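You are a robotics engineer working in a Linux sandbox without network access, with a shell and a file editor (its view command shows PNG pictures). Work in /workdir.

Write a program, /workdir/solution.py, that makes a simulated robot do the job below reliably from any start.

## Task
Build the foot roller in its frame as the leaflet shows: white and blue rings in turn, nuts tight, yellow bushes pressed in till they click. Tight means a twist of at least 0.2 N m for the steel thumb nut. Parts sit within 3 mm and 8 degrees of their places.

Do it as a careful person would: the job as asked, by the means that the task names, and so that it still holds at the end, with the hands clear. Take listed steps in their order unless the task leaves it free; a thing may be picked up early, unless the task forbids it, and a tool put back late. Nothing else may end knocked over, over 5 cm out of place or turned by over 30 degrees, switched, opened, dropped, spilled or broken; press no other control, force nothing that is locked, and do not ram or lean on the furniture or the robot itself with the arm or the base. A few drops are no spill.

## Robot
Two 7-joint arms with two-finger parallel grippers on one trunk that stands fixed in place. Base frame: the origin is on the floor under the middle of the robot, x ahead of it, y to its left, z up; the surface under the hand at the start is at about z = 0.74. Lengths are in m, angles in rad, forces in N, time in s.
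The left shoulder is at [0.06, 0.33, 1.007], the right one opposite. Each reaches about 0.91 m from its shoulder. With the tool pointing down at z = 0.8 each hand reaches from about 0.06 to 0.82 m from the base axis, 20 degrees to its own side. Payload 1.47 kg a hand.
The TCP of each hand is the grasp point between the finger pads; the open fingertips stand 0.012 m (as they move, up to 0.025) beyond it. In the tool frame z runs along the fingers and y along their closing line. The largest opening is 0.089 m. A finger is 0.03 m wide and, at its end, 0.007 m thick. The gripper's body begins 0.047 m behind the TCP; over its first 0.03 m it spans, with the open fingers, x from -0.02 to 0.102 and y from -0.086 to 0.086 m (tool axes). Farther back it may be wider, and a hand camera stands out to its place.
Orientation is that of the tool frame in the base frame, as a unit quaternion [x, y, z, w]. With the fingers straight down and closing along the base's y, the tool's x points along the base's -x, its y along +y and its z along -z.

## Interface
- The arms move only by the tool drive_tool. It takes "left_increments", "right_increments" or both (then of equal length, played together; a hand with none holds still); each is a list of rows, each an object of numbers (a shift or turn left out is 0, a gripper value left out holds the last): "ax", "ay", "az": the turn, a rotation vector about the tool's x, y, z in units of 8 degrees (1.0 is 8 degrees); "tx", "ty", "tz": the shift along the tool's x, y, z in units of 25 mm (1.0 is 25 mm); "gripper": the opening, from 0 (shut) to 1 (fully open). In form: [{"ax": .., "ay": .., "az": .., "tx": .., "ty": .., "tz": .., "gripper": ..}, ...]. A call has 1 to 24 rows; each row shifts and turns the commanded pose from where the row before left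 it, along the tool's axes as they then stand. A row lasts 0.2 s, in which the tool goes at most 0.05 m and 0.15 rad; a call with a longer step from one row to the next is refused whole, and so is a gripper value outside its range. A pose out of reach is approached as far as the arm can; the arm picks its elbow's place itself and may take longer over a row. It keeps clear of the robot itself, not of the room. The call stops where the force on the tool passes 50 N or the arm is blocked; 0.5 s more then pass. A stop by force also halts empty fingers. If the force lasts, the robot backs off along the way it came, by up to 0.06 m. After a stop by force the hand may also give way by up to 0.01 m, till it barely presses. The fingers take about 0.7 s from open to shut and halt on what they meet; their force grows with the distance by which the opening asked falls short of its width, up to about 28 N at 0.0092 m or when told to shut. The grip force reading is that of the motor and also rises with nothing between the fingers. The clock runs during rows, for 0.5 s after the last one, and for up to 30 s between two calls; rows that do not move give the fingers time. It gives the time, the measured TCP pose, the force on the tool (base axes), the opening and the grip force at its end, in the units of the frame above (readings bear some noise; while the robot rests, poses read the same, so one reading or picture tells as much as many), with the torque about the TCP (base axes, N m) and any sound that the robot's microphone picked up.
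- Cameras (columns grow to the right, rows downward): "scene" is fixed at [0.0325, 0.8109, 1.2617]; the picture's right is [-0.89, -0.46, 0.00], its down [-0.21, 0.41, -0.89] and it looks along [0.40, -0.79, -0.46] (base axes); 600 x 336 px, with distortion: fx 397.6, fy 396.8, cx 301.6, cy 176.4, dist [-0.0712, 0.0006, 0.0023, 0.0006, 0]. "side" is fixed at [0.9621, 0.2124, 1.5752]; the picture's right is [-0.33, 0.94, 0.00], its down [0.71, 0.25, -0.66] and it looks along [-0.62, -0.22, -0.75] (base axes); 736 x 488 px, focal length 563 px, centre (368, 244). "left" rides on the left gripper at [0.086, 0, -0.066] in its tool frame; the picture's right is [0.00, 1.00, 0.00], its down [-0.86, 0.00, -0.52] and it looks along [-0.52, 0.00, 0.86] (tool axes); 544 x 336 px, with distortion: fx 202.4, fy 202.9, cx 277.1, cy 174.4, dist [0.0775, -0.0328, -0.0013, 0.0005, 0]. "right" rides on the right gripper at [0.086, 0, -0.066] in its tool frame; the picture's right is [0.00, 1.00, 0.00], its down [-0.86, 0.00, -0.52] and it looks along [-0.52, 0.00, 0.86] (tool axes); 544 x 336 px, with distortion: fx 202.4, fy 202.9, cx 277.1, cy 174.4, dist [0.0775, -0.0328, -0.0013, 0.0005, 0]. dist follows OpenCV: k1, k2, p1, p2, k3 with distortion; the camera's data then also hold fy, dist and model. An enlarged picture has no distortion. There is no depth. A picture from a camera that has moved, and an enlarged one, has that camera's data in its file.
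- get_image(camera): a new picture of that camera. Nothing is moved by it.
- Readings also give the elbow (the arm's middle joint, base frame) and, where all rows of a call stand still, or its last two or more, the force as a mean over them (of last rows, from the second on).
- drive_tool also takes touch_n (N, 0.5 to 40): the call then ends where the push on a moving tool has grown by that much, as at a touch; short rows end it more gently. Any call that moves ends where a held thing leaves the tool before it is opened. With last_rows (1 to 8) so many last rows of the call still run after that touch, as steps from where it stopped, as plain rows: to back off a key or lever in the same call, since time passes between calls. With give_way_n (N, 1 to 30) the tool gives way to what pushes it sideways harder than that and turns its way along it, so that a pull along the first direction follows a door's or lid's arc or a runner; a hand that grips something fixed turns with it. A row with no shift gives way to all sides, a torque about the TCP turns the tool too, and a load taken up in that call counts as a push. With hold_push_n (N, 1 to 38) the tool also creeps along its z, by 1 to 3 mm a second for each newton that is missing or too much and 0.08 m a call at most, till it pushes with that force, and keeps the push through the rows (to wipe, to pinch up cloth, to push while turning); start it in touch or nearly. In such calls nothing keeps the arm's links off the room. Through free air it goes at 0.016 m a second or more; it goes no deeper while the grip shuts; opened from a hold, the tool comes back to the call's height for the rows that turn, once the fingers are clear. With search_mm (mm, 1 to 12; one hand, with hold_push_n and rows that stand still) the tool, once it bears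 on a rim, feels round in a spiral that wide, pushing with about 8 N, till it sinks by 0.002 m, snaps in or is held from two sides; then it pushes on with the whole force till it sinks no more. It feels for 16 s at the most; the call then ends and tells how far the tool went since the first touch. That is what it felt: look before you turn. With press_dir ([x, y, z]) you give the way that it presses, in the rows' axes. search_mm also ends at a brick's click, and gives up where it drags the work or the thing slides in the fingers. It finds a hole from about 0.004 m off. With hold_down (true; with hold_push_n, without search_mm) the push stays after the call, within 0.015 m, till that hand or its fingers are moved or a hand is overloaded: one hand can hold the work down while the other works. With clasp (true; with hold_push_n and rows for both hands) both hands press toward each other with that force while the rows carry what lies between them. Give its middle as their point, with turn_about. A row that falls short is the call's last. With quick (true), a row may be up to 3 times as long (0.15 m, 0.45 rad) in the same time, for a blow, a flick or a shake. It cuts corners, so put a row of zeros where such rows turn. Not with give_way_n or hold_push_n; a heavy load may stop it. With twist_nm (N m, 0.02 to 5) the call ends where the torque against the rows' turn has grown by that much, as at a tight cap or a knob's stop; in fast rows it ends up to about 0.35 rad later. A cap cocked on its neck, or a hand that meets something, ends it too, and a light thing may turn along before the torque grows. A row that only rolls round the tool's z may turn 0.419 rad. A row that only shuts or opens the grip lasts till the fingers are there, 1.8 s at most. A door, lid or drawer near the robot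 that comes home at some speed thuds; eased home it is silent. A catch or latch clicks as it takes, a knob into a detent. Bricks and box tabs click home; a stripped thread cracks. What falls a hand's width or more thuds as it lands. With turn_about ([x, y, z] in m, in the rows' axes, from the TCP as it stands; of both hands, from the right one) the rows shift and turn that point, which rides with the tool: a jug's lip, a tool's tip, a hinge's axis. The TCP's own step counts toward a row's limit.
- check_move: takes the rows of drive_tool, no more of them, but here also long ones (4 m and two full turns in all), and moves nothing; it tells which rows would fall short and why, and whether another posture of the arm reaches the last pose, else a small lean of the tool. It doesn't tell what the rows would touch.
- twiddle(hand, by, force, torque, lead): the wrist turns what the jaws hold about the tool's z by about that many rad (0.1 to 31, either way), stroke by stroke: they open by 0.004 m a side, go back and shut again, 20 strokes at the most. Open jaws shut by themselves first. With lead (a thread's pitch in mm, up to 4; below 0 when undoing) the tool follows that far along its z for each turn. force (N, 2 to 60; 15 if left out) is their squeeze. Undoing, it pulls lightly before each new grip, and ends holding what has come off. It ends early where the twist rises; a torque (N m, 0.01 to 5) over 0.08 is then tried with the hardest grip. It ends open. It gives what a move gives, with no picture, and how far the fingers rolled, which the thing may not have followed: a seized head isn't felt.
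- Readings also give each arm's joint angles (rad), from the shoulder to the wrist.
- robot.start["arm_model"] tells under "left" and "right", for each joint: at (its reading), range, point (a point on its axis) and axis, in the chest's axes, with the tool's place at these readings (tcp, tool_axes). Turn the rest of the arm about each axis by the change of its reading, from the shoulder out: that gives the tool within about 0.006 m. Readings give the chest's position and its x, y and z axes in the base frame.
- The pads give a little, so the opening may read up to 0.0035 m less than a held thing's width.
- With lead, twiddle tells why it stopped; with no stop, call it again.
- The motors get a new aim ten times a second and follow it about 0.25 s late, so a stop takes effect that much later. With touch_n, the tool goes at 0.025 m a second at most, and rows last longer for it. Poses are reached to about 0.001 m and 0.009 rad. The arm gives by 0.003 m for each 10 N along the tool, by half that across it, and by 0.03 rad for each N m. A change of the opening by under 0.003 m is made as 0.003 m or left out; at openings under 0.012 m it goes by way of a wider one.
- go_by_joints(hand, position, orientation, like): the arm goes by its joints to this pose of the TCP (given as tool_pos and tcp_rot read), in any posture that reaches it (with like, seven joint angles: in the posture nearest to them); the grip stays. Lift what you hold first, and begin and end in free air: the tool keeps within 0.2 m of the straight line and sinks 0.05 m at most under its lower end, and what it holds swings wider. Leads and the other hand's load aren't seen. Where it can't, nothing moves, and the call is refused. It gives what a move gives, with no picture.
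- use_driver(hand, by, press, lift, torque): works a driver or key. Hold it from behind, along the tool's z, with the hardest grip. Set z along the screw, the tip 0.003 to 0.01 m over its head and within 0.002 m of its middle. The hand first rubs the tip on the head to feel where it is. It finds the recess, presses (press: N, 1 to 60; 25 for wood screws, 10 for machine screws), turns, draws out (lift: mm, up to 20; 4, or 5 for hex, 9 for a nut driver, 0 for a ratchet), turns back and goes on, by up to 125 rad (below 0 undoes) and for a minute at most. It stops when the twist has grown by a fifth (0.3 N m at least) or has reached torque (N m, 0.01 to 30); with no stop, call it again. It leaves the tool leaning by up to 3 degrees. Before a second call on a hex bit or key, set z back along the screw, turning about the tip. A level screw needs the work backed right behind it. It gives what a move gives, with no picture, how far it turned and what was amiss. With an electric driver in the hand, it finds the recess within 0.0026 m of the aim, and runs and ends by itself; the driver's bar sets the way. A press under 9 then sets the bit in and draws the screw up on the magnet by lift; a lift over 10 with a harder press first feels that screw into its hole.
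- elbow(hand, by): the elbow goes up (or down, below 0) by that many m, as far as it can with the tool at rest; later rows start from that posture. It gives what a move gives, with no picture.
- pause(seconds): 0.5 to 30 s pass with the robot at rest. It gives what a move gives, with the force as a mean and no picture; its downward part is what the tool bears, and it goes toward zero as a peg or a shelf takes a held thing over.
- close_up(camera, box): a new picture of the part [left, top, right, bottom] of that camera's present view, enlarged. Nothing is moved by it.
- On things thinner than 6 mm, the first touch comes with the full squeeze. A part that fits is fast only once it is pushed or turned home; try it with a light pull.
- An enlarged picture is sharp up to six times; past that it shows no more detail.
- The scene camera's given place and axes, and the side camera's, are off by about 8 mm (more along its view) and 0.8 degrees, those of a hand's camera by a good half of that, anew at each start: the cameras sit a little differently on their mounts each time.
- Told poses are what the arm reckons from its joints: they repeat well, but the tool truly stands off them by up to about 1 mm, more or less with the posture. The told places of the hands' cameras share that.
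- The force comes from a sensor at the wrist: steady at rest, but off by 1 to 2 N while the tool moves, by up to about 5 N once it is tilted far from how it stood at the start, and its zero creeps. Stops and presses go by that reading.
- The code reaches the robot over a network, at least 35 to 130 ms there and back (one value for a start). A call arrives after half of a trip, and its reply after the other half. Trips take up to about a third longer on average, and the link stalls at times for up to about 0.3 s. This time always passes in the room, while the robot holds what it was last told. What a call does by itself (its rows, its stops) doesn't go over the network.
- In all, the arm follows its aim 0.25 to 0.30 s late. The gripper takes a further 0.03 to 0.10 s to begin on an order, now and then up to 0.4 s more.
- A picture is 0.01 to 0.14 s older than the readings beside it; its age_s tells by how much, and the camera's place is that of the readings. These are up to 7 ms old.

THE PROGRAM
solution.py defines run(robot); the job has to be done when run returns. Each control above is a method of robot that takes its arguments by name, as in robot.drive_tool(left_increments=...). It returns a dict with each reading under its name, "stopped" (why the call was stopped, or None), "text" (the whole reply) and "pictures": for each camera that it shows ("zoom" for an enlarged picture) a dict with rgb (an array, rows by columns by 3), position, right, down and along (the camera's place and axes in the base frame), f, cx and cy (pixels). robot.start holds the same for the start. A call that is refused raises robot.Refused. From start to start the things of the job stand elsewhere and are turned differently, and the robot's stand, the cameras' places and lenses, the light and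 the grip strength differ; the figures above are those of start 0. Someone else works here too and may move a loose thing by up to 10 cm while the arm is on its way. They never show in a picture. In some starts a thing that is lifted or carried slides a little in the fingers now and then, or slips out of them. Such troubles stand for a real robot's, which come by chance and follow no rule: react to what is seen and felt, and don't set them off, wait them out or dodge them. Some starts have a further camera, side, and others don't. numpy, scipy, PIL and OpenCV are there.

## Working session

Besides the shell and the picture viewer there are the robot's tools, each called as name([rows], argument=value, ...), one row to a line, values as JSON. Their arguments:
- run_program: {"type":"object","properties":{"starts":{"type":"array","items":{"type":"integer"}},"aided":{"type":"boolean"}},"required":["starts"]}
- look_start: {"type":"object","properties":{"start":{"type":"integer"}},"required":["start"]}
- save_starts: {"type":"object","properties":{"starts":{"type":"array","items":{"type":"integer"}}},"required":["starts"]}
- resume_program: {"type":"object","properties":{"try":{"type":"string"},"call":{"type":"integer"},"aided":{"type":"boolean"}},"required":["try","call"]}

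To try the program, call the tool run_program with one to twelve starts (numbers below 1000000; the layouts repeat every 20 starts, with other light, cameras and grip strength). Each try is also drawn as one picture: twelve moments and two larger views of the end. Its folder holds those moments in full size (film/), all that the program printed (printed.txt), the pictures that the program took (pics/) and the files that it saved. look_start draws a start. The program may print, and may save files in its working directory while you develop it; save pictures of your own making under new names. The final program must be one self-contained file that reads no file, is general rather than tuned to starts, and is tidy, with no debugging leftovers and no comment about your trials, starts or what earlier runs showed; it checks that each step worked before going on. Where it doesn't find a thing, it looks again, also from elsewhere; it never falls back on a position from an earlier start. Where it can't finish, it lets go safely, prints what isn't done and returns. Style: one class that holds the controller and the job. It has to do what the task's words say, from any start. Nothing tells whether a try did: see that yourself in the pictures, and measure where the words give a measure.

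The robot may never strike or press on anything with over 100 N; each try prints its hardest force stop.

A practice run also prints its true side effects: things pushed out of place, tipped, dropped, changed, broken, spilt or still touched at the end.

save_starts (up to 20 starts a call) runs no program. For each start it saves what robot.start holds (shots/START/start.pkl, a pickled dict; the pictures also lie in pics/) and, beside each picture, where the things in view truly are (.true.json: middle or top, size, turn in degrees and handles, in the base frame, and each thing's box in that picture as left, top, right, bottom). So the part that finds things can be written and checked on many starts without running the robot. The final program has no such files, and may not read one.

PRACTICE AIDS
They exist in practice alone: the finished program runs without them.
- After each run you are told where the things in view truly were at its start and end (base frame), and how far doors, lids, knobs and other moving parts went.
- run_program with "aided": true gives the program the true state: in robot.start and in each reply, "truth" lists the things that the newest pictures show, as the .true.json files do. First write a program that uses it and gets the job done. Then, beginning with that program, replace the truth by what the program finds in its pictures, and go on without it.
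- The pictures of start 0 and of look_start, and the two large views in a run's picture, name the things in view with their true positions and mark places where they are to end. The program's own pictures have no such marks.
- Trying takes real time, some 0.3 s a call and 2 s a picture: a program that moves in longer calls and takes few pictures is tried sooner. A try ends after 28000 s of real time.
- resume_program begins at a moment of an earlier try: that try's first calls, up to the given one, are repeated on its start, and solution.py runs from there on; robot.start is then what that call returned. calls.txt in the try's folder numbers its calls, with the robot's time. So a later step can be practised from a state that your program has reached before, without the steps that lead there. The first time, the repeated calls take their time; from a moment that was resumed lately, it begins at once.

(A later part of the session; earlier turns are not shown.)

run_program(starts=[0,1,2,3], aided=true)

```text
start 0: the program ran to its end; ended at 928 s after 474 calls; force stops 0; side effects: none; picture: runs/028_start0/film.png
truly, at the start (base frame, m): hexagon shaft middle [0.275, -0.015, 0.815], turned -90.0 degrees; knobbed ring middle [0.488, -0.132, 0.749], turned -122.0 degrees; ribbed ring middle [0.243, -0.406, 0.749], turned -174.0 degrees; knobbed ring middle [0.508, 0.088, 0.749], turned 133.0 degrees; ribbed ring middle [0.204, -0.029, 0.749], turned -101.0 degrees; knobbed ring middle [0.531, 0.363, 0.749], turned 121.0 degrees; hexagon shaft middle [0.275, -0.085, 0.815], turned -90.0 degrees; ribbed ring middle [0.307, -0.364, 0.749], turned 50.0 degrees; knobbed ring middle [0.247, 0.103, 0.749], turned 70.0 degrees; ribbed ring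 middle [0.442, -0.216, 0.749], turned -68.0 degrees; knobbed ring middle [0.527, 0.181, 0.749], turned 70.0 degrees; ribbed ring middle [0.296, -0.216, 0.749], turned -44.0 degrees; side plate middle [0.356, 0.314, 0.745], turned -97.0 degrees; flanged bush middle [0.415, 0.149, 0.748], turned 54.0 degrees; steel thumb nut middle [0.525, -0.267, 0.747], turned -94.0 degrees; flanged bush middle [0.384, -0.241, 0.748], turned -35.0 degrees
truly, at the end (base frame, m): hexagon shaft middle [0.378, -0.011, 0.761], turned -72.0 degrees; knobbed ring middle [0.488, -0.132, 0.749], turned -122.0 degrees; ribbed ring middle [0.243, -0.406, 0.749], turned -174.0 degrees; knobbed ring middle [0.508, 0.088, 0.749], turned 133.0 degrees; ribbed ring middle [0.204, -0.029, 0.749], turned -101.0 degrees; knobbed ring middle [0.531, 0.363, 0.749], turned 121.0 degrees; hexagon shaft middle [0.275, -0.085, 0.815], turned -90.0 degrees; ribbed ring middle [0.307, -0.364, 0.749], turned 50.0 degrees; knobbed ring middle [0.247, 0.103, 0.749], turned 70.0 degrees; ribbed ring middle [0.442, -0.216, 0.749], turned -68.0 degrees; knobbed ring middle [0.527, 0.181, 0.749], turned 70.0 degrees; ribbed ring middle [0.296, -0.216, 0.749], turned -44.0 degrees; side plate middle [0.356, 0.314, 0.745], turned -97.0 degrees; flanged bush middle [0.415, 0.149, 0.748], turned 54.0 degrees; steel thumb nut middle [0.525, -0.267, 0.747], turned -94.0 degrees; flanged bush middle [0.384, -0.241, 0.748], turned -35.0 degrees
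Trying again: the shaft has slipped out of the fingers.
Trying again: there is no room to grip the fallen shaft.
Trying again: there is no room to grip the fallen shaft.
Trying again: there is no room to grip the fallen shaft.
Trying again: the fallen shaft was not found.
Trying again: there is no room to grip the fallen shaft.
Trying again: there is no room to grip the fallen shaft.
Stopped because there is no room to grip the fallen shaft. Not done: shaft, shaft.
fitted 0 calls 474

start 1: the program ran to its end; ended at 1759 s after 938 calls; force stops 0; side effects: none; picture: runs/028_start1/film.png
truly, at the start (base frame, m): hexagon shaft middle [0.425, -0.015, 0.815], turned -90.0 degrees; knobbed ring middle [0.581, 0.125, 0.749], turned -110.0 degrees; ribbed ring middle [0.651, -0.196, 0.749], turned -52.0 degrees; knobbed ring middle [0.483, 0.097, 0.749], turned -82.0 degrees; ribbed ring middle [0.444, -0.146, 0.749], turned 55.0 degrees; knobbed ring middle [0.771, 0.285, 0.749], turned -81.0 degrees; hexagon shaft middle [0.425, -0.085, 0.815], turned -90.0 degrees; ribbed ring middle [0.602, -0.29, 0.749], turned -154.0 degrees; knobbed ring middle [0.665, 0.041, 0.749], turned -130.0 degrees; ribbed ring middle [0.62, -0.036, 0.749], turned 81.0 degrees; knobbed ring middle [0.683, 0.281, 0.749], turned -135.0 degrees; ribbed ring middle [0.458, -0.26, 0.749], turned -21.0 degrees; side plate middle [0.399, 0.249, 0.745], turned 93.0 degrees; flanged bush middle [0.387, -0.37, 0.748], turned -115.0 degrees; steel thumb nut middle [0.536, -0.238, 0.747], turned -161.0 degrees; flanged bush middle [0.482, -0.356, 0.748], turned -21.0 degrees
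truly, at the end (base frame, m): hexagon shaft middle [0.524, -0.06, 0.76], turned 106.0 degrees; knobbed ring middle [0.581, 0.125, 0.749], turned -110.0 degrees; ribbed ring middle [0.651, -0.196, 0.749], turned -52.0 degrees; knobbed ring middle [0.483, 0.097, 0.749], turned -82.0 degrees; ribbed ring middle [0.444, -0.146, 0.749], turned 55.0 degrees; knobbed ring middle [0.771, 0.285, 0.749], turned -81.0 degrees; hexagon shaft middle [0.425, -0.085, 0.815], turned -90.0 degrees; ribbed ring middle [0.602, -0.29, 0.749], turned -154.0 degrees; knobbed ring middle [0.665, 0.041, 0.749], turned -130.0 degrees; ribbed ring middle [0.62, -0.036, 0.749], turned 81.0 degrees; knobbed ring middle [0.683, 0.281, 0.749], turned -135.0 degrees; ribbed ring middle [0.458, -0.26, 0.749], turned -21.0 degrees; side plate middle [0.399, 0.249, 0.745], turned 93.0 degrees; flanged bush middle [0.387, -0.37, 0.748], turned -115.0 degrees; steel thumb nut middle [0.536, -0.238, 0.747], turned -161.0 degrees; flanged bush middle [0.482, -0.356, 0.748], turned -21.0 degrees
Trying again: the shaft has slipped out of the fingers.
Trying again: the fallen shaft was not found.
Trying again: the fallen shaft was not found.
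Trying again: the fallen shaft was not found.
Trying again: the fallen shaft was not found.
Trying again: the fallen shaft was not found.
Trying again: the fallen shaft was not found.
Stopped because the fallen shaft was not found. Not done: shaft, shaft.
fitted 0 calls 938

start 2: the program ran to its end; ended at 671 s after 344 calls; force stops 0; side effects: fr shaft1 is still touched; picture: runs/028_start2/film.png
truly, at the start (base frame, m): hexagon shaft middle [0.325, 0.035, 0.815], turned -90.0 degrees; knobbed ring middle [0.529, 0.19, 0.749], turned -100.0 degrees; ribbed ring middle [0.34, -0.148, 0.749], turned 154.0 degrees; knobbed ring middle [0.459, 0.275, 0.749], turned 13.0 degrees; ribbed ring middle [0.545, 0.013, 0.749], turned -158.0 degrees; knobbed ring middle [0.613, 0.288, 0.749], turned -166.0 degrees; hexagon shaft middle [0.325, -0.035, 0.815], turned -90.0 degrees; ribbed ring middle [0.542, -0.062, 0.749], turned -83.0 degrees; knobbed ring middle [0.445, 0.162, 0.749], turned 61.0 degrees; ribbed ring middle [0.459, -0.167, 0.749], turned -46.0 degrees; knobbed ring middle [0.444, 0.504, 0.749], turned 3.0 degrees; ribbed ring middle [0.3, -0.356, 0.749], turned 24.0 degrees; side plate middle [0.308, 0.298, 0.745], turned 66.0 degrees; flanged bush middle [0.272, -0.288, 0.748], turned -103.0 degrees; steel thumb nut middle [0.377, -0.083, 0.747], turned 179.0 degrees; flanged bush middle [0.591, -0.293, 0.748], turned -41.0 degrees
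truly, at the end (base frame, m): hexagon shaft middle [0.455, 0.03, 0.823], turned 180.0 degrees; knobbed ring middle [0.529, 0.19, 0.749], turned -100.0 degrees; ribbed ring middle [0.34, -0.148, 0.749], turned 154.0 degrees; knobbed ring middle [0.459, 0.275, 0.749], turned 13.0 degrees; ribbed ring middle [0.545, 0.013, 0.749], turned -158.0 degrees; knobbed ring middle [0.613, 0.288, 0.749], turned -166.0 degrees; hexagon shaft middle [0.372, -0.022, 0.964], turned -11.0 degrees; ribbed ring middle [0.542, -0.062, 0.749], turned -83.0 degrees; knobbed ring middle [0.445, 0.162, 0.749], turned 61.0 degrees; ribbed ring middle [0.459, -0.167, 0.749], turned -46.0 degrees; knobbed ring middle [0.444, 0.504, 0.749], turned 3.0 degrees; ribbed ring middle [0.3, -0.356, 0.749], turned 24.0 degrees; side plate middle [0.308, 0.298, 0.745], turned 66.0 degrees; flanged bush middle [0.272, -0.288, 0.748], turned -103.0 degrees; steel thumb nut middle [0.377, -0.083, 0.747], turned 179.0 degrees; flanged bush middle [0.591, -0.293, 0.748], turned -41.0 degrees
Trying again: the shaft has slipped out of the fingers.
Trying again: the shaft has slipped out of the fingers.
Trying again: the right arm fell short of its aim.
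Trying again: the right arm fell short of its aim.
Trying again: the right arm fell short of its aim.
Trying again: the right arm fell short of its aim.
Trying again: the right arm fell short of its aim.
Trying again: the right arm fell short of its aim.
Stopped because the right arm fell short of its aim. Not done: shaft.
Trying again: the right arm fell short of its aim.
Trying again: the right arm fell short of its aim.
Trying again: the right arm fell short of its aim.
Trying again: the right arm fell short of its aim.
Trying again: the right arm fell short of its aim.
Trying again: the right arm fell short of its aim.
Trying again: the right arm fell short of its aim.
The right hand is not clear of the work: the right arm fell short of its aim.
fitted 1 calls 330

start 3: the program ran to its end; ended at 1847 s after 982 calls; force stops 0; side effects: none; picture: runs/028_start3/film.png
truly, at the start (base frame, m): hexagon shaft middle [0.375, 0.135, 0.815], turned -90.0 degrees; knobbed ring middle [0.519, 0.286, 0.749], turned -94.0 degrees; ribbed ring middle [0.424, 0.155, 0.749], turned -94.0 degrees; knobbed ring middle [0.44, 0.249, 0.749], turned 54.0 degrees; ribbed ring middle [0.565, -0.049, 0.749], turned 101.0 degrees; knobbed ring middle [0.5, 0.564, 0.749], turned -35.0 degrees; hexagon shaft middle [0.375, 0.065, 0.815], turned -90.0 degrees; ribbed ring middle [0.496, -0.261, 0.749], turned -60.0 degrees; knobbed ring middle [0.369, 0.478, 0.749], turned -21.0 degrees; ribbed ring middle [0.38, -0.289, 0.749], turned 64.0 degrees; knobbed ring middle [0.61, 0.449, 0.749], turned 178.0 degrees; ribbed ring middle [0.493, -0.125, 0.749], turned -105.0 degrees; side plate middle [0.358, 0.287, 0.745], turned 93.0 degrees; flanged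 bush middle [0.615, -0.101, 0.748], turned -98.0 degrees; steel thumb nut middle [0.47, -0.039, 0.747], turned 105.0 degrees; flanged bush middle [0.417, -0.211, 0.748], turned -110.0 degrees
truly, at the end (base frame, m): hexagon shaft middle [0.724, 0.367, 0.748], turned -86.0 degrees; knobbed ring middle [0.519, 0.286, 0.749], turned -94.0 degrees; ribbed ring middle [0.425, 0.155, 0.749], turned -93.0 degrees; knobbed ring middle [0.44, 0.249, 0.749], turned 54.0 degrees; ribbed ring middle [0.565, -0.049, 0.749], turned 101.0 degrees; knobbed ring middle [0.5, 0.564, 0.749], turned -35.0 degrees; hexagon shaft middle [0.375, 0.065, 0.815], turned -90.0 degrees; ribbed ring middle [0.496, -0.261, 0.749], turned -60.0 degrees; knobbed ring middle [0.369, 0.478, 0.749], turned -21.0 degrees; ribbed ring middle [0.38, -0.289, 0.749], turned 64.0 degrees; knobbed ring middle [0.61, 0.449, 0.749], turned 178.0 degrees; ribbed ring middle [0.493, -0.125, 0.749], turned -105.0 degrees; side plate middle [0.358, 0.287, 0.745], turned 93.0 degrees; flanged bush middle [0.615, -0.101, 0.748], turned -98.0 degrees; steel thumb nut middle [0.47, -0.039, 0.747], turned 105.0 degrees; flanged bush middle [0.417, -0.211, 0.748], turned -110.0 degrees
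Trying again: the shaft has slipped out of the fingers.
Trying again: the fallen shaft was not found.
Trying again: the shaft has slipped out of the fingers.
Trying again: the fallen shaft was not found.
Trying again: the fallen shaft was not found.
Trying again: the fallen shaft was not found.
Trying again: the fallen shaft was not found.
Stopped because the fallen shaft was not found. Not done: shaft, shaft.
fitted 0 calls 982
```

```bash
cd /workdir; for s in 0 1 3; do echo == $s; grep -aE "find_lying|raising|TROUBLE|see_shaft" runs/028_start$s/log.txt | cut -c1-230 | head -14; done; echo == 2; awk '/ADD 0/{f=1} f' runs/028_start2/log.txt | grep -avE "^ things" | awk '/raising/{f=1} f' | cut -c1-250 | head -24
```

```text
== 0
 fit17 see_shaft shaft 0.95 d[1.7, 1.4, -0.9, 0.0, 0.0, 0.0] at[274.6, -15.3, 882.1]
TROUBLE Trying again: the shaft has slipped out of the fingers.
 fit20 see_shaft shaft 0.14 d[3.0, 7.6, 0.9, 0.0, 0.0, 0.0] at[267.0, -12.3, 883.0]
 fit21 find_lying_shaft shaft 0.52 d[2.8, 0.0, 0.8, -0.5, 10.1, -0.0] at[378.0, -11.5, 760.8] tilt80 [0.44, 0.49, 0.55, 0.55] [('hexago', [0.378, -0.011, 0.761], 79)]
TROUBLE Trying again: there is no room to grip the fallen shaft.
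 fit23 see_shaft shaft 0.14 d[0.9, 7.6, 0.4, 0.0, 0.0, 0.0] at[267.0, -14.4, 882.5]
 fit24 find_lying_shaft shaft 0.48 d[2.9, -0.1, 0.7, -0.4, 10.2, 0.0] at[377.8, -11.4, 760.9] tilt80 [0.37, 0.46, 0.51, 0.58] [('hexago', [0.378, -0.011, 0.761], 79)]
 fit25 find_lying_shaft shaft 0.32 d[4.6, 0.1, 4.4, -0.7, -11.1, -0.0] at[363.1, -18.5, 762.6] tilt101 [0.39, 0.29, 0.34, 0.29] [('hexago', [0.378, -0.011, 0.761], 79)]
 fit26 find_lying_shaft shaft 0.25 d[2.3, -1.4, -0.6, 3.0, 6.6, -0.0] at[286.1, -46.2, 760.3] tilt83 [0.27, 0.4, 0.12, 0.23] []
 fit27 find_lying_shaft shaft 0.53 d[2.6, -1.3, -1.3, -0.6, 11.3, -0.0] at[378.0, -11.1, 760.6] tilt79 [0.4, 0.55, 0.57, 0.5] [('hexago', [0.378, -0.011, 0.761], 79)]
TROUBLE Trying again: there is no room to grip the fallen shaft.
 fit29 see_shaft shaft 0.19 d[4.0, 7.1, 0.2, 0.0, 0.0, 0.0] at[267.6, -11.2, 882.3]
 fit30 find_lying_shaft shaft 0.39 d[4.1, 0.4, 0.0, -0.2, 7.5, -0.0] at[377.4, -12.1, 762.1] tilt83 [0.42, 0.32, 0.49, 0.36] [('hexago', [0.378, -0.011, 0.761], 79)]
 fit31 find_lying_shaft shaft 0.35 d[4.6, 0.1, 4.4, -0.7, -10.7, -0.0] at[363.1, -18.5, 762.6] tilt101 [0.38, 0.29, 0.36, 0.33] [('hexago', [0.378, -0.011, 0.761], 79)]
== 1
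 fit17 see_shaft shaft 0.92 d[1.1, 1.0, -1.0, 0.0, 0.0, 0.0] at[425.0, -15.9, 882.0]
TROUBLE Trying again: the shaft has slipped out of the fingers.
 fit20 see_shaft shaft 0.10 d[11.8, -7.0, -0.0, 0.0, 0.0, 0.0] at[432.0, -4.1, 882.0]
 fit21 find_lying_shaft shaft 0.27 d[-12.5, 1.0, -2.2, 0.5, -6.8, -0.0] at[492.9, -58.7, 745.5] tilt97 [0.24, 0.3, 0.26, 0.27] []
 fit22 find_lying_shaft shaft 0.22 d[-4.4, -0.4, -3.5, -4.0, -8.2, -0.0] at[555.4, -116.8, 753.6] tilt98 [0.22, 0.31, 0.21, 0.18] []
 fit23 find_lying_shaft shaft 0.32 d[-2.5, 4.0, 0.3, 3.4, -10.4, 0.0] at[539.9, -56.3, 755.5] tilt100 [0.28, 0.35, 0.39, 0.28] [('hexago', [0.524, -0.06, 0.76], 81)]
 fit24 find_lying_shaft shaft 0.31 d[-2.1, 2.3, 2.6, 3.9, 11.3, 0.0] at[500.1, -60.3, 755.9] tilt79 [0.34, 0.28, 0.34, 0.28] [('hexago', [0.524, -0.06, 0.76], 81)]
 fit25 find_lying_shaft shaft 0.26 d[2.8, -0.5, 0.1, -3.2, 3.2, 0.0] at[435.7, -45.4, 760.8] tilt87 [0.23, 0.34, 0.19, 0.29] []
 fit26 find_lying_shaft shaft 0.44 d[0.3, -2.3, -2.6, 3.8, -8.5, 0.0] at[512.6, -60.2, 758.3] tilt98 [0.37, 0.5, 0.45, 0.44] [('hexago', [0.524, -0.06, 0.76], 81)]
 fit27 find_lying_shaft shaft 0.42 d[-8.6, -2.2, 2.1, -3.1, -7.7, -0.0] at[520.4, -3.3, 749.4] tilt98 [0.42, 0.23, 0.52, 0.43] []
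 fit28 find_lying_shaft shaft 0.22 d[4.0, 0.3, 2.0, -0.2, 7.8, -0.0] at[497.2, -62.9, 762.0] tilt82 [0.21, 0.2, 0.27, 0.23] [('hexago', [0.524, -0.06, 0.76], 81)]
 fit29 find_lying_shaft shaft 0.40 d[4.0, -2.0, 2.4, -3.0, -9.9, 0.0] at[537.9, -60.0, 762.0] tilt100 [0.37, 0.36, 0.44, 0.43] [('hexago', [0.524, -0.06, 0.76], 81)]
TROUBLE Trying again: the fallen shaft was not found.
 fit31 see_shaft shaft 0.25 d[-0.4, -7.2, 0.6, 0.0, 0.0, 0.0] at[431.6, -15.4, 884.0]
== 3
 fit17 see_shaft shaft 0.70 d[2.3, 1.1, -0.2, 0.0, 0.0, 0.0] at[374.9, 135.3, 882.8]
TROUBLE Trying again: the shaft has slipped out of the fingers.
 fit20 see_shaft shaft 0.12 d[10.6, 8.9, 0.4, 0.0, 0.0, 0.0] at[366.0, 145.9, 883.3]
 fit21 find_lying_shaft shaft 0.25 d[-0.0, 0.3, 0.3, -0.8, -1.5, 0.0] at[385.9, 103.2, 758.0] tilt91 [0.25, 0.25, 0.31, 0.21] []
 fit22 find_lying_shaft shaft 0.55 d[0.1, -2.5, 0.3, 0.1, -0.3, 0.0] at[491.5, 106.0, 758.1] tilt90 [0.44, 0.64, 0.46, 0.69] [('hexago', [0.492, 0.105, 0.76], 90)]
 raising left 17.8 [465.3, 106.0, 779.3, 174.9, 0.2, -42.4] grip [21.1, 0.0, -94.3, -0.0, -117.0, -0.0] hole False
 fit23 see_shaft shaft 0.16 d[9.7, -20.3, -0.6, 0.0, 0.0, 0.0] at[395.1, 145.0, 882.2]
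 fit24 find_lying_shaft shaft 0.42 d[-17.0, -3.9, 3.9, -0.1, -0.9, -0.0] at[723.7, 361.1, 741.0] tilt91 [0.23, 0.51, 0.49, 0.36] [('hexago', [0.725, 0.363, 0.748], 93)]
 fit25 find_lying_shaft shaft 0.30 d[-14.7, -3.4, -1.5, -2.5, 9.2, -0.0] at[712.8, 352.8, 743.3] tilt81 [0.34, 0.26, 0.24, 0.38] [('hexago', [0.725, 0.363, 0.748], 93)]
 fit26 find_lying_shaft shaft 0.14 d[3.9, 1.7, -2.0, 1.1, 15.9, -0.0] at[721.2, 289.3, 761.9] tilt74 [0.1, 0.18, 0.19, 0.1] []
 fit27 find_lying_shaft shaft 0.53 d[-16.1, -3.7, 1.9, 3.6, -7.8, -0.0] at[725.0, 362.6, 741.9] tilt98 [0.39, 0.56, 0.55, 0.51] [('hexago', [0.725, 0.363, 0.748], 93)]
 raising left 20.59 [738.5, 377.3, 771.0, -146.8, -63.8, -46.1] grip [26.1, 0.0, -91.7, -153.5, -0.0, 94.1] hole False
 fit28 see_shaft shaft 0.20 d[10.6, -20.3, 0.1, 0.0, 0.0, 0.0] at[395.1, 145.9, 882.9]
 fit29 find_lying_shaft shaft 0.47 d[-17.3, 2.0, -2.3, -0.1, -2.7, 0.0] at[723.4, 368.1, 740.7] tilt93 [0.42, 0.31, 0.52, 0.63] [('hexago', [0.724, 0.365, 0.748], 93)]
== 2
 raising left 18.15 [393.1, 51.4, 773.9, -13.0, 171.0, 0.7] grip [17.3, 0.0, -84.6, -128.6, -0.0, 125.9] hole False
  #133 drive l t281 r24  p[392.7, 51.1, 823.5] F[-0.2, 0.3, -0.1] M[-0.06, -0.05, -0.01] g23.7 q[0.9, 0.1, -0.1, 2.4, -0.2, 0.5, -2.1] 
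  #134 drive l t282 r1  p[392.4, 51.3, 823.5] F[-0.3, 0.4, -0.1] M[-0.07, -0.08, -0.01] g23.7 q[0.9, 0.1, -0.1, 2.5, -0.2, 0.5, -2.1] 
  #135 drive l t286 r15 {'touch_n': 5} p[392.7, 51.0, 773.4] F[0.1, 0.2, 0.1] M[-0.05, 0.0, 0.0] g23.7 q[0.9, 0.2, -0.2, 2.5, -0.2, 0.4, -2.1] 
  #136 drive l t287 r1  p[392.7, 50.9, 773.5] F[0.1, 0.3, 0.2] M[-0.09, -0.04, -0.01] g13.6 q[0.9, 0.2, -0.2, 2.5, -0.2, 0.4, -2.1] 
  #137 drive l t289 r6  p[393.1, 51.5, 808.9] F[0.0, 0.6, -1.3] M[-0.09, -0.01, -0.01] g13.6 q[0.9, 0.1, -0.2, 2.5, -0.2, 0.5, -2.1] 
  #138 drive l t295 r24  p[399.9, -153.1, 1029.8] F[0.0, 0.5, -1.1] M[-0.1, -0.02, 0.01] g13.6 q[1.1, 0.4, -0.2, 1.3, 0.1, 1.4, -0.1] 
  #139 drive l t298 r18  p[403.3, -253.7, 1029.5] F[0.2, 0.5, -1.4] M[-0.08, 0.0, 0.0] g13.6 q[1.1, 1.0, -0.2, 0.4, 0.1, 1.8, 1.0] left hand out of reach, approached as far as the arm can: row 9 (row 9: the arm is stretched; short by 0.006 m and 0.03
  #140 drive l t301 r9  p[404.2, -259.7, 790.6] F[-0.1, 0.2, -1.3] M[-0.04, -0.06, 0.01] g13.6 q[1.2, 0.9, -0.1, 1.2, 0.1, 1.0, 1.0] 
  #141 drive l t302 r2  p[404.4, -260.1, 785.5] F[0.3, 0.6, -1.3] M[-0.1, 0.01, 0.02] g13.6 q[1.2, 0.9, -0.1, 1.2, 0.1, 1.0, 1.0] 
  #142 drive l t305 r8 {'touch_n': 3} p[403.6, -260.5, 766.7] F[-0.4, 0.5, -0.1] M[-0.07, -0.07, 0.01] g13.6 q[1.2, 1.0, -0.1, 1.2, 0.1, 1.0, 1.0] stopped in row 8 (left hand): the force on the tool changed by as much as was asked; the commanded pose
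  #143 drive l t306 r1  p[403.7, -260.5, 766.7] F[-0.2, 0.5, 0.0] M[-0.09, -0.05, 0.01] g23.7 q[1.2, 1.0, -0.1, 1.2, 0.1, 1.0, 1.0] 
  #144 drive l t308 r9  p[404.6, -261.0, 939.9] F[0.0, 0.5, 0.1] M[-0.09, -0.01, 0.01] g23.7 q[1.1, 0.8, -0.1, 1.0, 0.0, 1.3, 1.0] 
  #145 drive l t313 r17  p[326.8, 34.9, 940.8] F[0.2, -0.2, -0.4] M[0.01, 0.01, 0.01] g88.3 q[0.9, -0.2, -0.1, 2.3, -0.0, 1.0, -0.7] 
 fit26 see_shaft shaft 0.09 d[-4.2, 6.8, 0.1, 0.0, 0.0, 0.0] at[318.2, 30.9, 882.5]
  #147 drive l t316 r10  p[373.7, -209.5, 1030.2] F[-0.8, 0.5, -0.2] M[-0.09, -0.13, 0.03] g88.3 q[1.0, 0.2, 0.1, 1.8, -0.0, 0.7, 0.0] 
  #150 drive l t340 r21  p[333.1, 519.7, 1031.8] F[0.1, 0.4, -0.1] M[-0.07, 0.0, 0.01] g88.3 q[0.5, -0.8, -0.8, 2.3, -0.5, 1.5, -0.8] 
  #151 drive l t340 r1  p[329.9, 519.8, 1030.1] F[0.1, 0.5, -0.1] M[-0.09, -0.01, 0.01] g88.3 q[0.5, -0.8, -0.8, 2.3, -0.5, 1.5, -0.8] 
  #152 drive l t341 r2  p[330.0, 519.7, 1030.1] F[0.0, 0.8, 0.1] M[-0.13, -0.03, 0.01] g88.3 q[0.5, -0.8, -0.8, 2.3, -0.5, 1.5, -0.8] 
  #153 go_by l t344 r0 {'hand': 'left', 'position': [0.329965, 0.51993, 1.030035], 'orientation': [0.9320795793772334, -0.3622535820498668, -5.7073413671747e-17, -2.2181634486851622e-17], 'like': [-0.6130949400924157, -0.805, 0.0, 2.3, 0.0, 1.491, -1
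  #154 drive r t347 r11  p[468.0, -271.5, 940.0] F[-0.4, 0.2, 0.6] M[-0.03, -0.01, -0.01] g88.8 q[-0.1, -0.4, 0.3, 2.7, 0.3, 0.4, -0.2] 
  #157 drive r t350 r8  p[335.1, -154.3, 939.7] F[-0.4, 0.2, 0.4] M[-0.04, -0.02, -0.02] g88.8 q[0.3, -0.9, 0.4, 2.9, 0.5, 0.6, -0.3] 
  #160 drive r t353 r6  p[341.7, -227.9, 939.8] F[-0.5, 0.2, 0.5] M[-0.04, -0.03, -0.01] g88.8 q[0.1, -1.0, 0.3, 3.0, 0.4, 0.7, -0.3] 
  #163 drive r t357 r9  p[352.8, -396.4, 940.4] F[-0.4, 0.4, 0.4] M[-0.05, -0.03, -0.01] g88.8 q[-0.4, -1.0, 0.2, 3.0, 0.3, 0.7, -0.2] 
```

```bash
cd /workdir; ls; wc -l src/*.py dev/src_before_shaft/*.py; diff -r src dev/src_before_shaft | head -300
```

```text
__pycache__
dev
pics
runs
shots
solution.py
src
start0
   116 src/00_head.py
   180 src/05_shapes.py
   232 src/10_ctrl.py
   107 src/20_fit.py
   151 src/30_find.py
   101 src/40_plan.py
   165 src/50_handle.py
   126 src/55_rescue.py
    75 src/57_shaft.py
   198 src/60_job.py
   116 dev/src_before_shaft/00_head.py
   179 dev/src_before_shaft/05_shapes.py
   231 dev/src_before_shaft/10_ctrl.py
   107 dev/src_before_shaft/20_fit.py
   151 dev/src_before_shaft/30_find.py
   101 dev/src_before_shaft/40_plan.py
   154 dev/src_before_shaft/50_handle.py
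   122 dev/src_before_shaft/55_rescue.py
   196 dev/src_before_shaft/60_job.py
  2808 total
diff -r src/05_shapes.py dev/src_before_shaft/05_shapes.py
133,134c133
< SHAFT = part_kind("shaft", shaft_outline, "shiny", 136, (11, 11), 12, 86, 60, 68,
<                   turned(2.6, (3.94, -68, 68), (6.5, -51, 39), (11.1, -55.2, -51)))
---
> SHAFT = part_kind("shaft", shaft_outline, "shiny", 136, (11, 11), 12, 86, 60)
diff -r src/10_ctrl.py dev/src_before_shaft/10_ctrl.py
14d13
<         self.hole = None      # where the shaft at hand stood in the stand, seen from the frame
115c114
<         self.held, self.astray = SimpleNamespace(kind=kind, pose=np.linalg.inv(grip), source=source, chances=0), None
---
>         self.held, self.astray = SimpleNamespace(kind=kind, pose=np.linalg.inv(grip), source=source, mishaps=0), None
diff -r src/50_handle.py dev/src_before_shaft/50_handle.py
125,126c125
<         if tilt_of(place) < 0.5:
<             self.things.append(SimpleNamespace(kind=kind, pose=place, score=0.8))
---
>         self.things.append(SimpleNamespace(kind=kind, pose=place, score=0.8))
140d138
<                     self.held.chances = 1
144c142
<             elif kind not in (SHAFT, PLATE):
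---
>             elif kind.solid:
148,158d145
<     def see_shaft(self, place):
<         """The shaft that stands in the stand near a pose, measured from close by, or None."""
<         self.travel(self.drawn_in(hand_pose((*place[:2, 3], TRAVEL_Z), SIDE[self.hand] * np.pi / 2)), FULL_GAP, rest=2)
<         seen = self.sight(shaft_outline, place, (20 * MM, 20 * MM, 0, 0, 0, 0), (0, 0, MM, 0, 0, 0))
<         if seen.share < 0.5:
<             return None
<         self.forget(place)
<         self.things.append(SimpleNamespace(kind=SHAFT, pose=seen.pose, score=2.0))
<         self.hole, self.astray = np.linalg.inv(self.frame) @ seen.pose, None
<         return self.things[-1]
< 
161,163c148,152
<         places = [thing.pose for thing in self.things if thing.kind is SHAFT]
<         for place in sorted(places, key=lambda place: distance(place, seat)):
<             if thing := self.see_shaft(place):
---
>         for thing in sorted((thing for thing in self.things if thing.kind is SHAFT), key=lambda thing: distance(thing.pose, seat)):
>             self.travel(self.drawn_in(hand_pose((*thing.pose[:2, 3], TRAVEL_Z), SIDE[self.hand] * np.pi / 2)), FULL_GAP, rest=2)
>             seen = self.sight(shaft_outline, thing.pose, (20 * MM, 20 * MM, 0, 0, 0, 0), (0, 0, MM, 0, 0, 0))
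>             if seen.share > 0.5:
>                 thing.pose = seen.pose
diff -r src/55_rescue.py dev/src_before_shaft/55_rescue.py
115,119d114
<         self.pick_up(kind, plan, waist)
<         return self.put_down(self.hand)
< 
<     def pick_up(self, kind, plan, source):
<         """Grips a fallen part, as deeply as what it lies on allows, and lifts it."""
123,124c118,119
<         self.pinch(kind, min(kind.height, kind.width) - 8 * MM, plan.width + 5 * MM)
<         self.note_grip(kind, plan.grip, source)
---
>         self.pinch(kind, kind.height - 8 * MM, plan.width + 5 * MM)
>         self.note_grip(kind, plan.grip, waist)
126a122
>         return self.put_down(self.hand)
Only in src: 57_shaft.py
diff -r src/60_job.py dev/src_before_shaft/60_job.py
112,114c112
<             if self.astray and kind is SHAFT:
<                 self.rescue_shaft()
<             elif self.astray and kind.solid:
---
>             if self.astray and kind.solid:
135c133
<             self.held.chances -= 1
---
>             self.held.mishaps += 1
143c141
<         elif self.held.chances < 0:
---
>         elif self.held.mishaps > 1:
```

```bash
cd /workdir; cat src/00_head.py src/05_shapes.py
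```

```text
"""Builds the foot roller FR-10 in its frame, in the order of the leaflet.

Poses are 4x4 matrices in the base frame. Lengths are in metres, angles in radians.
"""
import re
from contextlib import suppress
from itertools import product
from types import SimpleNamespace

import cv2
import numpy as np
from scipy.ndimage import distance_transform_edt, maximum_filter
from scipy.spatial.transform import Rotation

MM = 0.001
DEG = np.pi / 180
UP = np.array([0.0, 0.0, 1.0])

# The robot.
SIDE = {"left": 1, "right": -1}
OTHER = {"left": "right", "right": "left"}
SHOULDER = np.array([0.06, 0.33, 1.007])
ARM_LENGTH, FOLDED_LENGTH, WRIST_BACK, WRIST_ASIDE = 0.649, 0.15, 0.247, 0.076
PALM = 47 * MM
FULL_GAP, SPARE_GAP = 0.089, 0.012
ROW_SHIFT, ROW_TURN = 0.025, 8 * DEG
WRIST_RANGE = 2.65

# The bench, mapped in square cells.
TABLE_Z, TRAVEL_Z, HIGH_Z = 0.74, 0.94, 1.03
CELL = 2 * MM
SURVEY = ((0.0, 0.1), (0.0, 0.38))
MAP_X, MAP_Y = np.arange(0.1, 1.0, CELL), np.arange(-0.74, 0.74, CELL)

# The frame, from the middle of its lower plate's top; y runs along it.
FRAME_Z = 14 * MM
SHAFT_Y, POST_Y = 30 * MM, 76 * MM
COLLAR_TOP, PLATE_TOP, SHAFT_TOP, STUD_TOP = 18 * MM, 121 * MM, 137 * MM, 139 * MM
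HEX_TOP, FLANGE, COLLAR_FOOT = 108 * MM, 9.5 * MM, 123.2 * MM
JIG_HALF = np.array([39, 116]) * MM
# One side of the jig and the frame as columns: x, y, half the size along x and y, top.
RELIEF = np.array([[0, 58, 39, 58, -10], [0, 45, 28, 45, 0], [33, 54, 4, 13, 3], [-33, 54, 4, 13, 3], [0, 95, 13, 4, 3],
                   [30, 106, 6, 6, -4], [-30, 106, 6, 6, -4], [0, 30, 12, 12, 18], [0, 76, 6, 6, 139]]) * MM

# Fitting the parts.
TRIES = 8
NUT_PITCH, NUT_TWIST, LEAST_TWIST = 1 * MM, 0.35, 0.26
PRESS_GAP, PRESS_FORCE = 13 * MM, 36

# The shafts' stand.
STAND_HALF = np.array([20, 68]) * MM
STAND_PITCH, STAND_TOP, STORED_SHAFT_TOP = 35 * MM, 20 * MM, 143 * MM


def pose(position=(0, 0, 0), turn=(0, 0, 0)):
    """The pose with this position and rotation vector."""
    matrix = np.eye(4)
    matrix[:3, :3] = Rotation.from_rotvec(turn).as_matrix()
    matrix[:3, 3] = position
    return matrix


def upright(position, yaw=0.0):
    """The pose of a thing that stands level."""
    return pose(position, yaw * UP)


def hand_pose(position, yaw, lean=0.0):
    """The tool pointing down; a positive lean raises its camera."""
    return upright(position, yaw) @ pose(turn=(0, np.pi + lean, 0))


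def shifted(matrix, by):
    return pose(by) @ matrix


def carry(matrix, points):
    """Points taken from a pose's own frame into the frame it is given in."""
    return np.asarray(points, float) @ matrix[:3, :3].T + matrix[:3, 3]


def distance(first, second):
    """How far apart two poses are, seen from above."""
    return np.hypot(*(first[:2, 3] - second[:2, 3]))


def turn_of(matrix):
    return Rotation.from_matrix(matrix[:3, :3]).as_rotvec()


def yaw_of(matrix):
    return np.arctan2(-matrix[0, 1], matrix[1, 1])


def tilt_of(matrix):
    return np.arccos(np.clip(matrix[2, 2], -1, 1))


def wrap(angle, period=2 * np.pi):
    return (angle + period / 2) % period - period / 2


def solve(misfits, values, tolerance, rounds):
    """The values that make the misfits small; misfits over the tolerance count less and less."""
    for _ in range(rounds):
        errors = misfits(values)
        slopes = np.column_stack([misfits(values + 1e-5 * way) - errors for way in np.eye(len(values))]) / 1e-5
        weights = (1 + (errors / tolerance) ** 2) ** -0.25
        values = values - np.linalg.lstsq(slopes * weights[:, None], errors * weights, rcond=None)[0]
    return values


def unit(vectors):
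    return vectors / np.maximum(np.linalg.norm(vectors, axis=-1, keepdims=True), 1e-12)


# ---------------------------------------------------------------------- the shapes of the parts
# An outline is a function of the eye's place. It gives points on the part's visible edges with the
# edges' directions, six numbers a row, in the part's own frame, whose origin is the middle of its top.

def polygon(radii, angles, centre=(0, 0)):
    return np.stack([radii * np.cos(angles), radii * np.sin(angles)], -1) + centre


def circle(radius, centre=(0, 0), corners=36):
    return polygon(radius, (np.arange(corners) + 0.5) * 2 * np.pi / corners, centre)


def rectangle(half_x, half_y, centre=(0, 0)):
    return np.array([[1, 1], [-1, 1], [-1, -1], [1, -1]]) * (half_x, half_y) + centre


def ribbed(root, tip, count):
    angles = (np.arange(count)[:, None] + (0.15, 0.365, 0.635, 0.85)) * 2 * np.pi / count
    return polygon(np.tile((root, tip, tip, root), count), angles.ravel())


def rim(eye, corners, z, face=(1, 0), pieces=1):
    """The seen part of a level edge that borders a face which looks (upward, outward) by so much."""
    sides = np.roll(corners, -1, 0) - corners
    flat = (corners[:, None] + sides[:, None] * ((np.arange(pieces) + 0.5) / pieces)[:, None]).reshape(-1, 2)
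    points = np.column_stack([flat, np.full(len(flat), z)])
    along = np.column_stack([unit(sides).repeat(pieces, 0), np.zeros(len(flat))])
    normals = unit(face[0] * UP + face[1] * np.cross(along, UP))
    return np.hstack([points, along])[np.sum(normals * unit(eye - points), 1) > 0.1]


def flanks(eye, radius, low, high, centre=(0, 0), pieces=4):
    """The two sides of an upright cylinder as they stand out against the background."""
    toward = eye[:2] - centre
    angles = np.arctan2(toward[1], toward[0]) + np.array([-1, 1]) * np.arccos(radius / np.hypot(*toward).clip(radius))
    return np.array([[*spot, z, 0, 0, 1] for spot in polygon(radius, angles, centre)
                     for z in np.linspace(low, high, pieces + 2)[1:-1]])


def hexagon_hole(eye):
    return np.vstack([rim(eye, circle(9.55 * MM, corners=6), 0, pieces=5),
                      rim(eye, circle(7.17 * MM, corners=6), -2 * MM, (1, -1), pieces=8)])


def blue_outline(eye):
    return np.vstack([hexagon_hole(eye), rim(eye, ribbed(17.1 * MM, 19.1 * MM, 18), 0)])


def white_outline(eye):
    edges = [hexagon_hole(eye), rim(eye, circle(18.55 * MM), 0)]
    for spot in polygon(19.8 * MM, np.arange(6) * 60 * DEG):
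        knob = np.array([*spot, -9 * MM])
        sight = unit(eye - knob)
        across = unit(np.cross(sight, UP + 1e-6))
        spokes = circle(1, corners=18) @ np.array([across, np.cross(sight, across)])
        points = knob + 7.27 * MM * spokes
        level_with_top = points - sight * points[:, 2:] / max(sight[2], 0.05)
        seen = np.minimum(np.hypot(*points[:, :2].T), np.hypot(*level_with_top[:, :2].T)) > 20 * MM
        edges.append(np.hstack([points, np.cross(sight, spokes)])[seen])
    return np.vstack(edges)


def nut_outline(eye):
    return np.vstack([rim(eye, ribbed(12.55 * MM, 13.7 * MM, 20), 0), rim(eye, circle(3.35 * MM), 0)])


def bush_outline(eye):
    return np.vstack([rim(eye, circle(12.54 * MM), -0.35 * MM), rim(eye, circle(4.2 * MM, corners=24), 0),
                      rim(eye, circle(12.54 * MM), -9.5 * MM, (0, 1)), flanks(eye, 12.54 * MM, -9.5 * MM, 0)])


def plate_outline(eye):
    corners = rectangle(89.5 * MM, 22.85 * MM)
    edge, foot = rim(eye, corners, 0, (0.22, -1), pieces=24), rim(eye, corners, -9.6 * MM, (0, 1), pieces=24)
    edges = [rim(eye, rectangle(11.15 * MM, 6.15 * MM), 0, pieces=10), edge[np.abs(edge[:, :2]).min(1) < 17 * MM],
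             edge[np.abs(edge[:, 0]) < 84 * MM], foot[np.abs(foot[:, 0]) < 84 * MM]]
    for x in (-1, 1):
        edges += [rim(eye, circle(8.35 * MM, (x * SHAFT_Y, 0), 24), -1.15 * MM, (1, -1)),
                  rim(eye, circle(3.5 * MM, (x * POST_Y, 0), 16), -1.3 * MM, (1, -1))]
    return np.vstack(edges)


def shaft_outline(eye):
    collar = rim(eye, circle(11.1 * MM), -119 * MM)
    sight = unit(eye[:2])
    hidden = (np.abs(collar[:, :2] @ (sight[1], -sight[0])) < 7.5 * MM) & (collar[:, :2] @ sight < 0)
    return np.vstack([rim(eye, circle(2.6 * MM, corners=16), 0), flanks(eye, 3.94 * MM, -23 * MM, -3 * MM, pieces=10),
                      collar[~hidden], rim(eye, circle(11.1 * MM), -123.2 * MM, (0, 1))])


def frame_outline(eye):
    """The frame's label and white bushes; its origin is the middle of the lower plate's top."""
    edges = [rim(eye, rectangle(5.08 * MM, 15.08 * MM, (-19 * MM, 0)), 0, pieces=12)]
    for centre in ((0, -SHAFT_Y), (0, SHAFT_Y)):
        bush = circle(12.03 * MM, centre)
        edges += [rim(eye, bush, 0, (0, 1)), rim(eye, bush, 13.45 * MM, (0, -1)),
                  flanks(eye, 12.03 * MM, 0, 13.45 * MM, centre),
                  rim(eye, circle(4.1 * MM, centre, 24), 12.35 * MM, (1, -1))]
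    return np.vstack(edges)


def standing_shaft_outline(eye):
    """The shaft's outline with its origin under the collar, about which it can sway in the frame."""
    return shaft_outline(eye - COLLAR_FOOT * UP) + (0, 0, COLLAR_FOOT, 0, 0, 0)


def turned(bore, *discs):
    """The rough outline, from any side, of a part made of discs (radius, bottom, top; mm) on one axis."""
    bore, discs, spokes = bore * MM, np.array(discs) * MM, circle(1, corners=24)
    rims = [(radius, z) for radius, *ends in discs for z in ends] + [(bore, discs[:, 1].min()), (bore, discs[:, 2].max())]
    rims = [[*(radius * spoke), z, -spoke[1], spoke[0], 0] for radius, z in rims for spoke in spokes[::1 + (radius < 5 * MM)]]

    def outline(eye):
        edges = np.vstack([rims] + [flanks(eye, *disc, pieces=int((disc[2] - disc[1]) / (3 * MM))) for disc in discs])
        rays = edges[:, None, :3] + unit(eye - edges[:, :3])[:, None] * np.arange(1, 25, 1.5)[:, None] * MM
        out, z = np.hypot(rays[..., :1], rays[..., 1:2]), rays[..., 2:]
        inside = (out > bore + 0.1 * MM) & (out < discs[:, 0] - 0.1 * MM) & (z > discs[:, 1]) & (z < discs[:, 2])
        return edges[~inside.any((1, 2))]

    return outline


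def part_kind(name, outline, colour, height, half, width, hold, period, waist=0, solid=None):
    """Sizes in mm: half its footprint, its width in the grip, the fingertips' height over its underside.

    A part is gripped along its own y, and fits the same way after a turn by its period (degrees).
    Its solid is the outline by which it is known when it has fallen, with the origin at its waist below the top.
    """
    return SimpleNamespace(name=name, outline=outline, colour=colour, height=height * MM, half=np.array(half) * MM,
                           width=width * MM, hold=hold * MM, period=period * DEG, waist=waist * MM, solid=solid)


SHAFT = part_kind("shaft", shaft_outline, "shiny", 136, (11, 11), 12, 86, 60, 68,
                  turned(2.6, (3.94, -68, 68), (6.5, -51, 39), (11.1, -55.2, -51)))
WHITE = part_kind("white ring", white_outline, "white", 18, (27, 27), 49, 4, 60, 9, turned(9, (18.5, -9, 9)))
BLUE = part_kind("blue ring", blue_outline, "blue", 18, (19, 19), 37, 4, 60, 9, turned(9, (18.4, -9, 9)))
PLATE = part_kind("top plate", plate_outline, "white", 11, (90, 23), 46, 2.5, 180)
NUT = part_kind("thumb nut", nut_outline, "shiny", 15, (14, 14), 27, 4, 18, 5, turned(3.3, (13.3, -5, 5), (7.5, -10, -5)))
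BUSH = part_kind("yellow bush", bush_outline, "yellow", 16, (12.5, 12.5), 25, 7.5, 15, 4.75,
                 turned(4.2, (12.5, -4.75, 4.75), (8, -11.25, -4.75)))
RINGS = (WHITE, BLUE)


def leaflet():
    """The parts in the order of the leaflet, each with its pose in the frame."""
    steps = [(SHAFT, side * SHAFT_Y, SHAFT_TOP) for side in (1, -1)]
    for layer in range(5):
        top, white_y = COLLAR_TOP + (layer + 1) * WHITE.height, (-1) ** layer * SHAFT_Y
        steps += [(BLUE, -white_y, top), (WHITE, white_y, top)]
    steps.append((PLATE, 0, PLATE_TOP))
    steps += [(NUT, side * POST_Y, PLATE_TOP + NUT.height) for side in (1, -1)]
    steps += [(BUSH, side * SHAFT_Y, PLATE_TOP + FLANGE) for side in (1, -1)]
    return [SimpleNamespace(kind=kind, pose=upright((0, y, top), 0 if kind in RINGS else np.pi / 2))
            for kind, y, top in steps]


def fingertip(gap):
    """How far the fingertips stand beyond the TCP."""
    return 25 * MM - 13 * MM * (gap / FULL_GAP) ** 3.2


def gripper_boxes(gap):
    """The gripper's +y half with the wrist, as boxes: from and to along the tool's x, y and z."""
    pad, tip = gap / 2 / MM, fingertip(gap) / MM
    return MM * np.array([[-15, 15, pad, pad + 10, tip - 22, tip], [-15, 15, pad, pad + 19, -20, tip - 22],
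                          [-13, 13, pad, pad + 30, -35, -15], [-13, 13, 0, pad + 42, -75, -35],
                          [-25, 25, 0, 54, -80, -47], [-32, 32, 0, 54, -115, -75], [-39, 39, 0, 54, -170, -115],
                          [-58, 0, 0, 18, -116, -77], [0, 102, 0, 23, -115, -47], [-60, 60, 0, 60, -300, -170]])


def column(place, half, top):
    """Points that fill a thing from the bench up; a square footprint stands for a round one."""
    if half[0] == half[1]:
        flat = np.vstack([circle(half[0], corners=int(half[0] / MM) + 2), circle(half[0] / 2, corners=8)])
    else:
        flat = np.stack(np.meshgrid(*(np.linspace(-h, h, int(h / (3.5 * MM)) + 2) for h in half)), -1).reshape(-1, 2)
    flat = flat @ place[:2, :2].T + place[:2, 3]
    return np.vstack([np.column_stack([flat, np.full(len(flat), z)]) for z in np.arange(top, TABLE_Z - 5 * MM, -12 * MM)])
```

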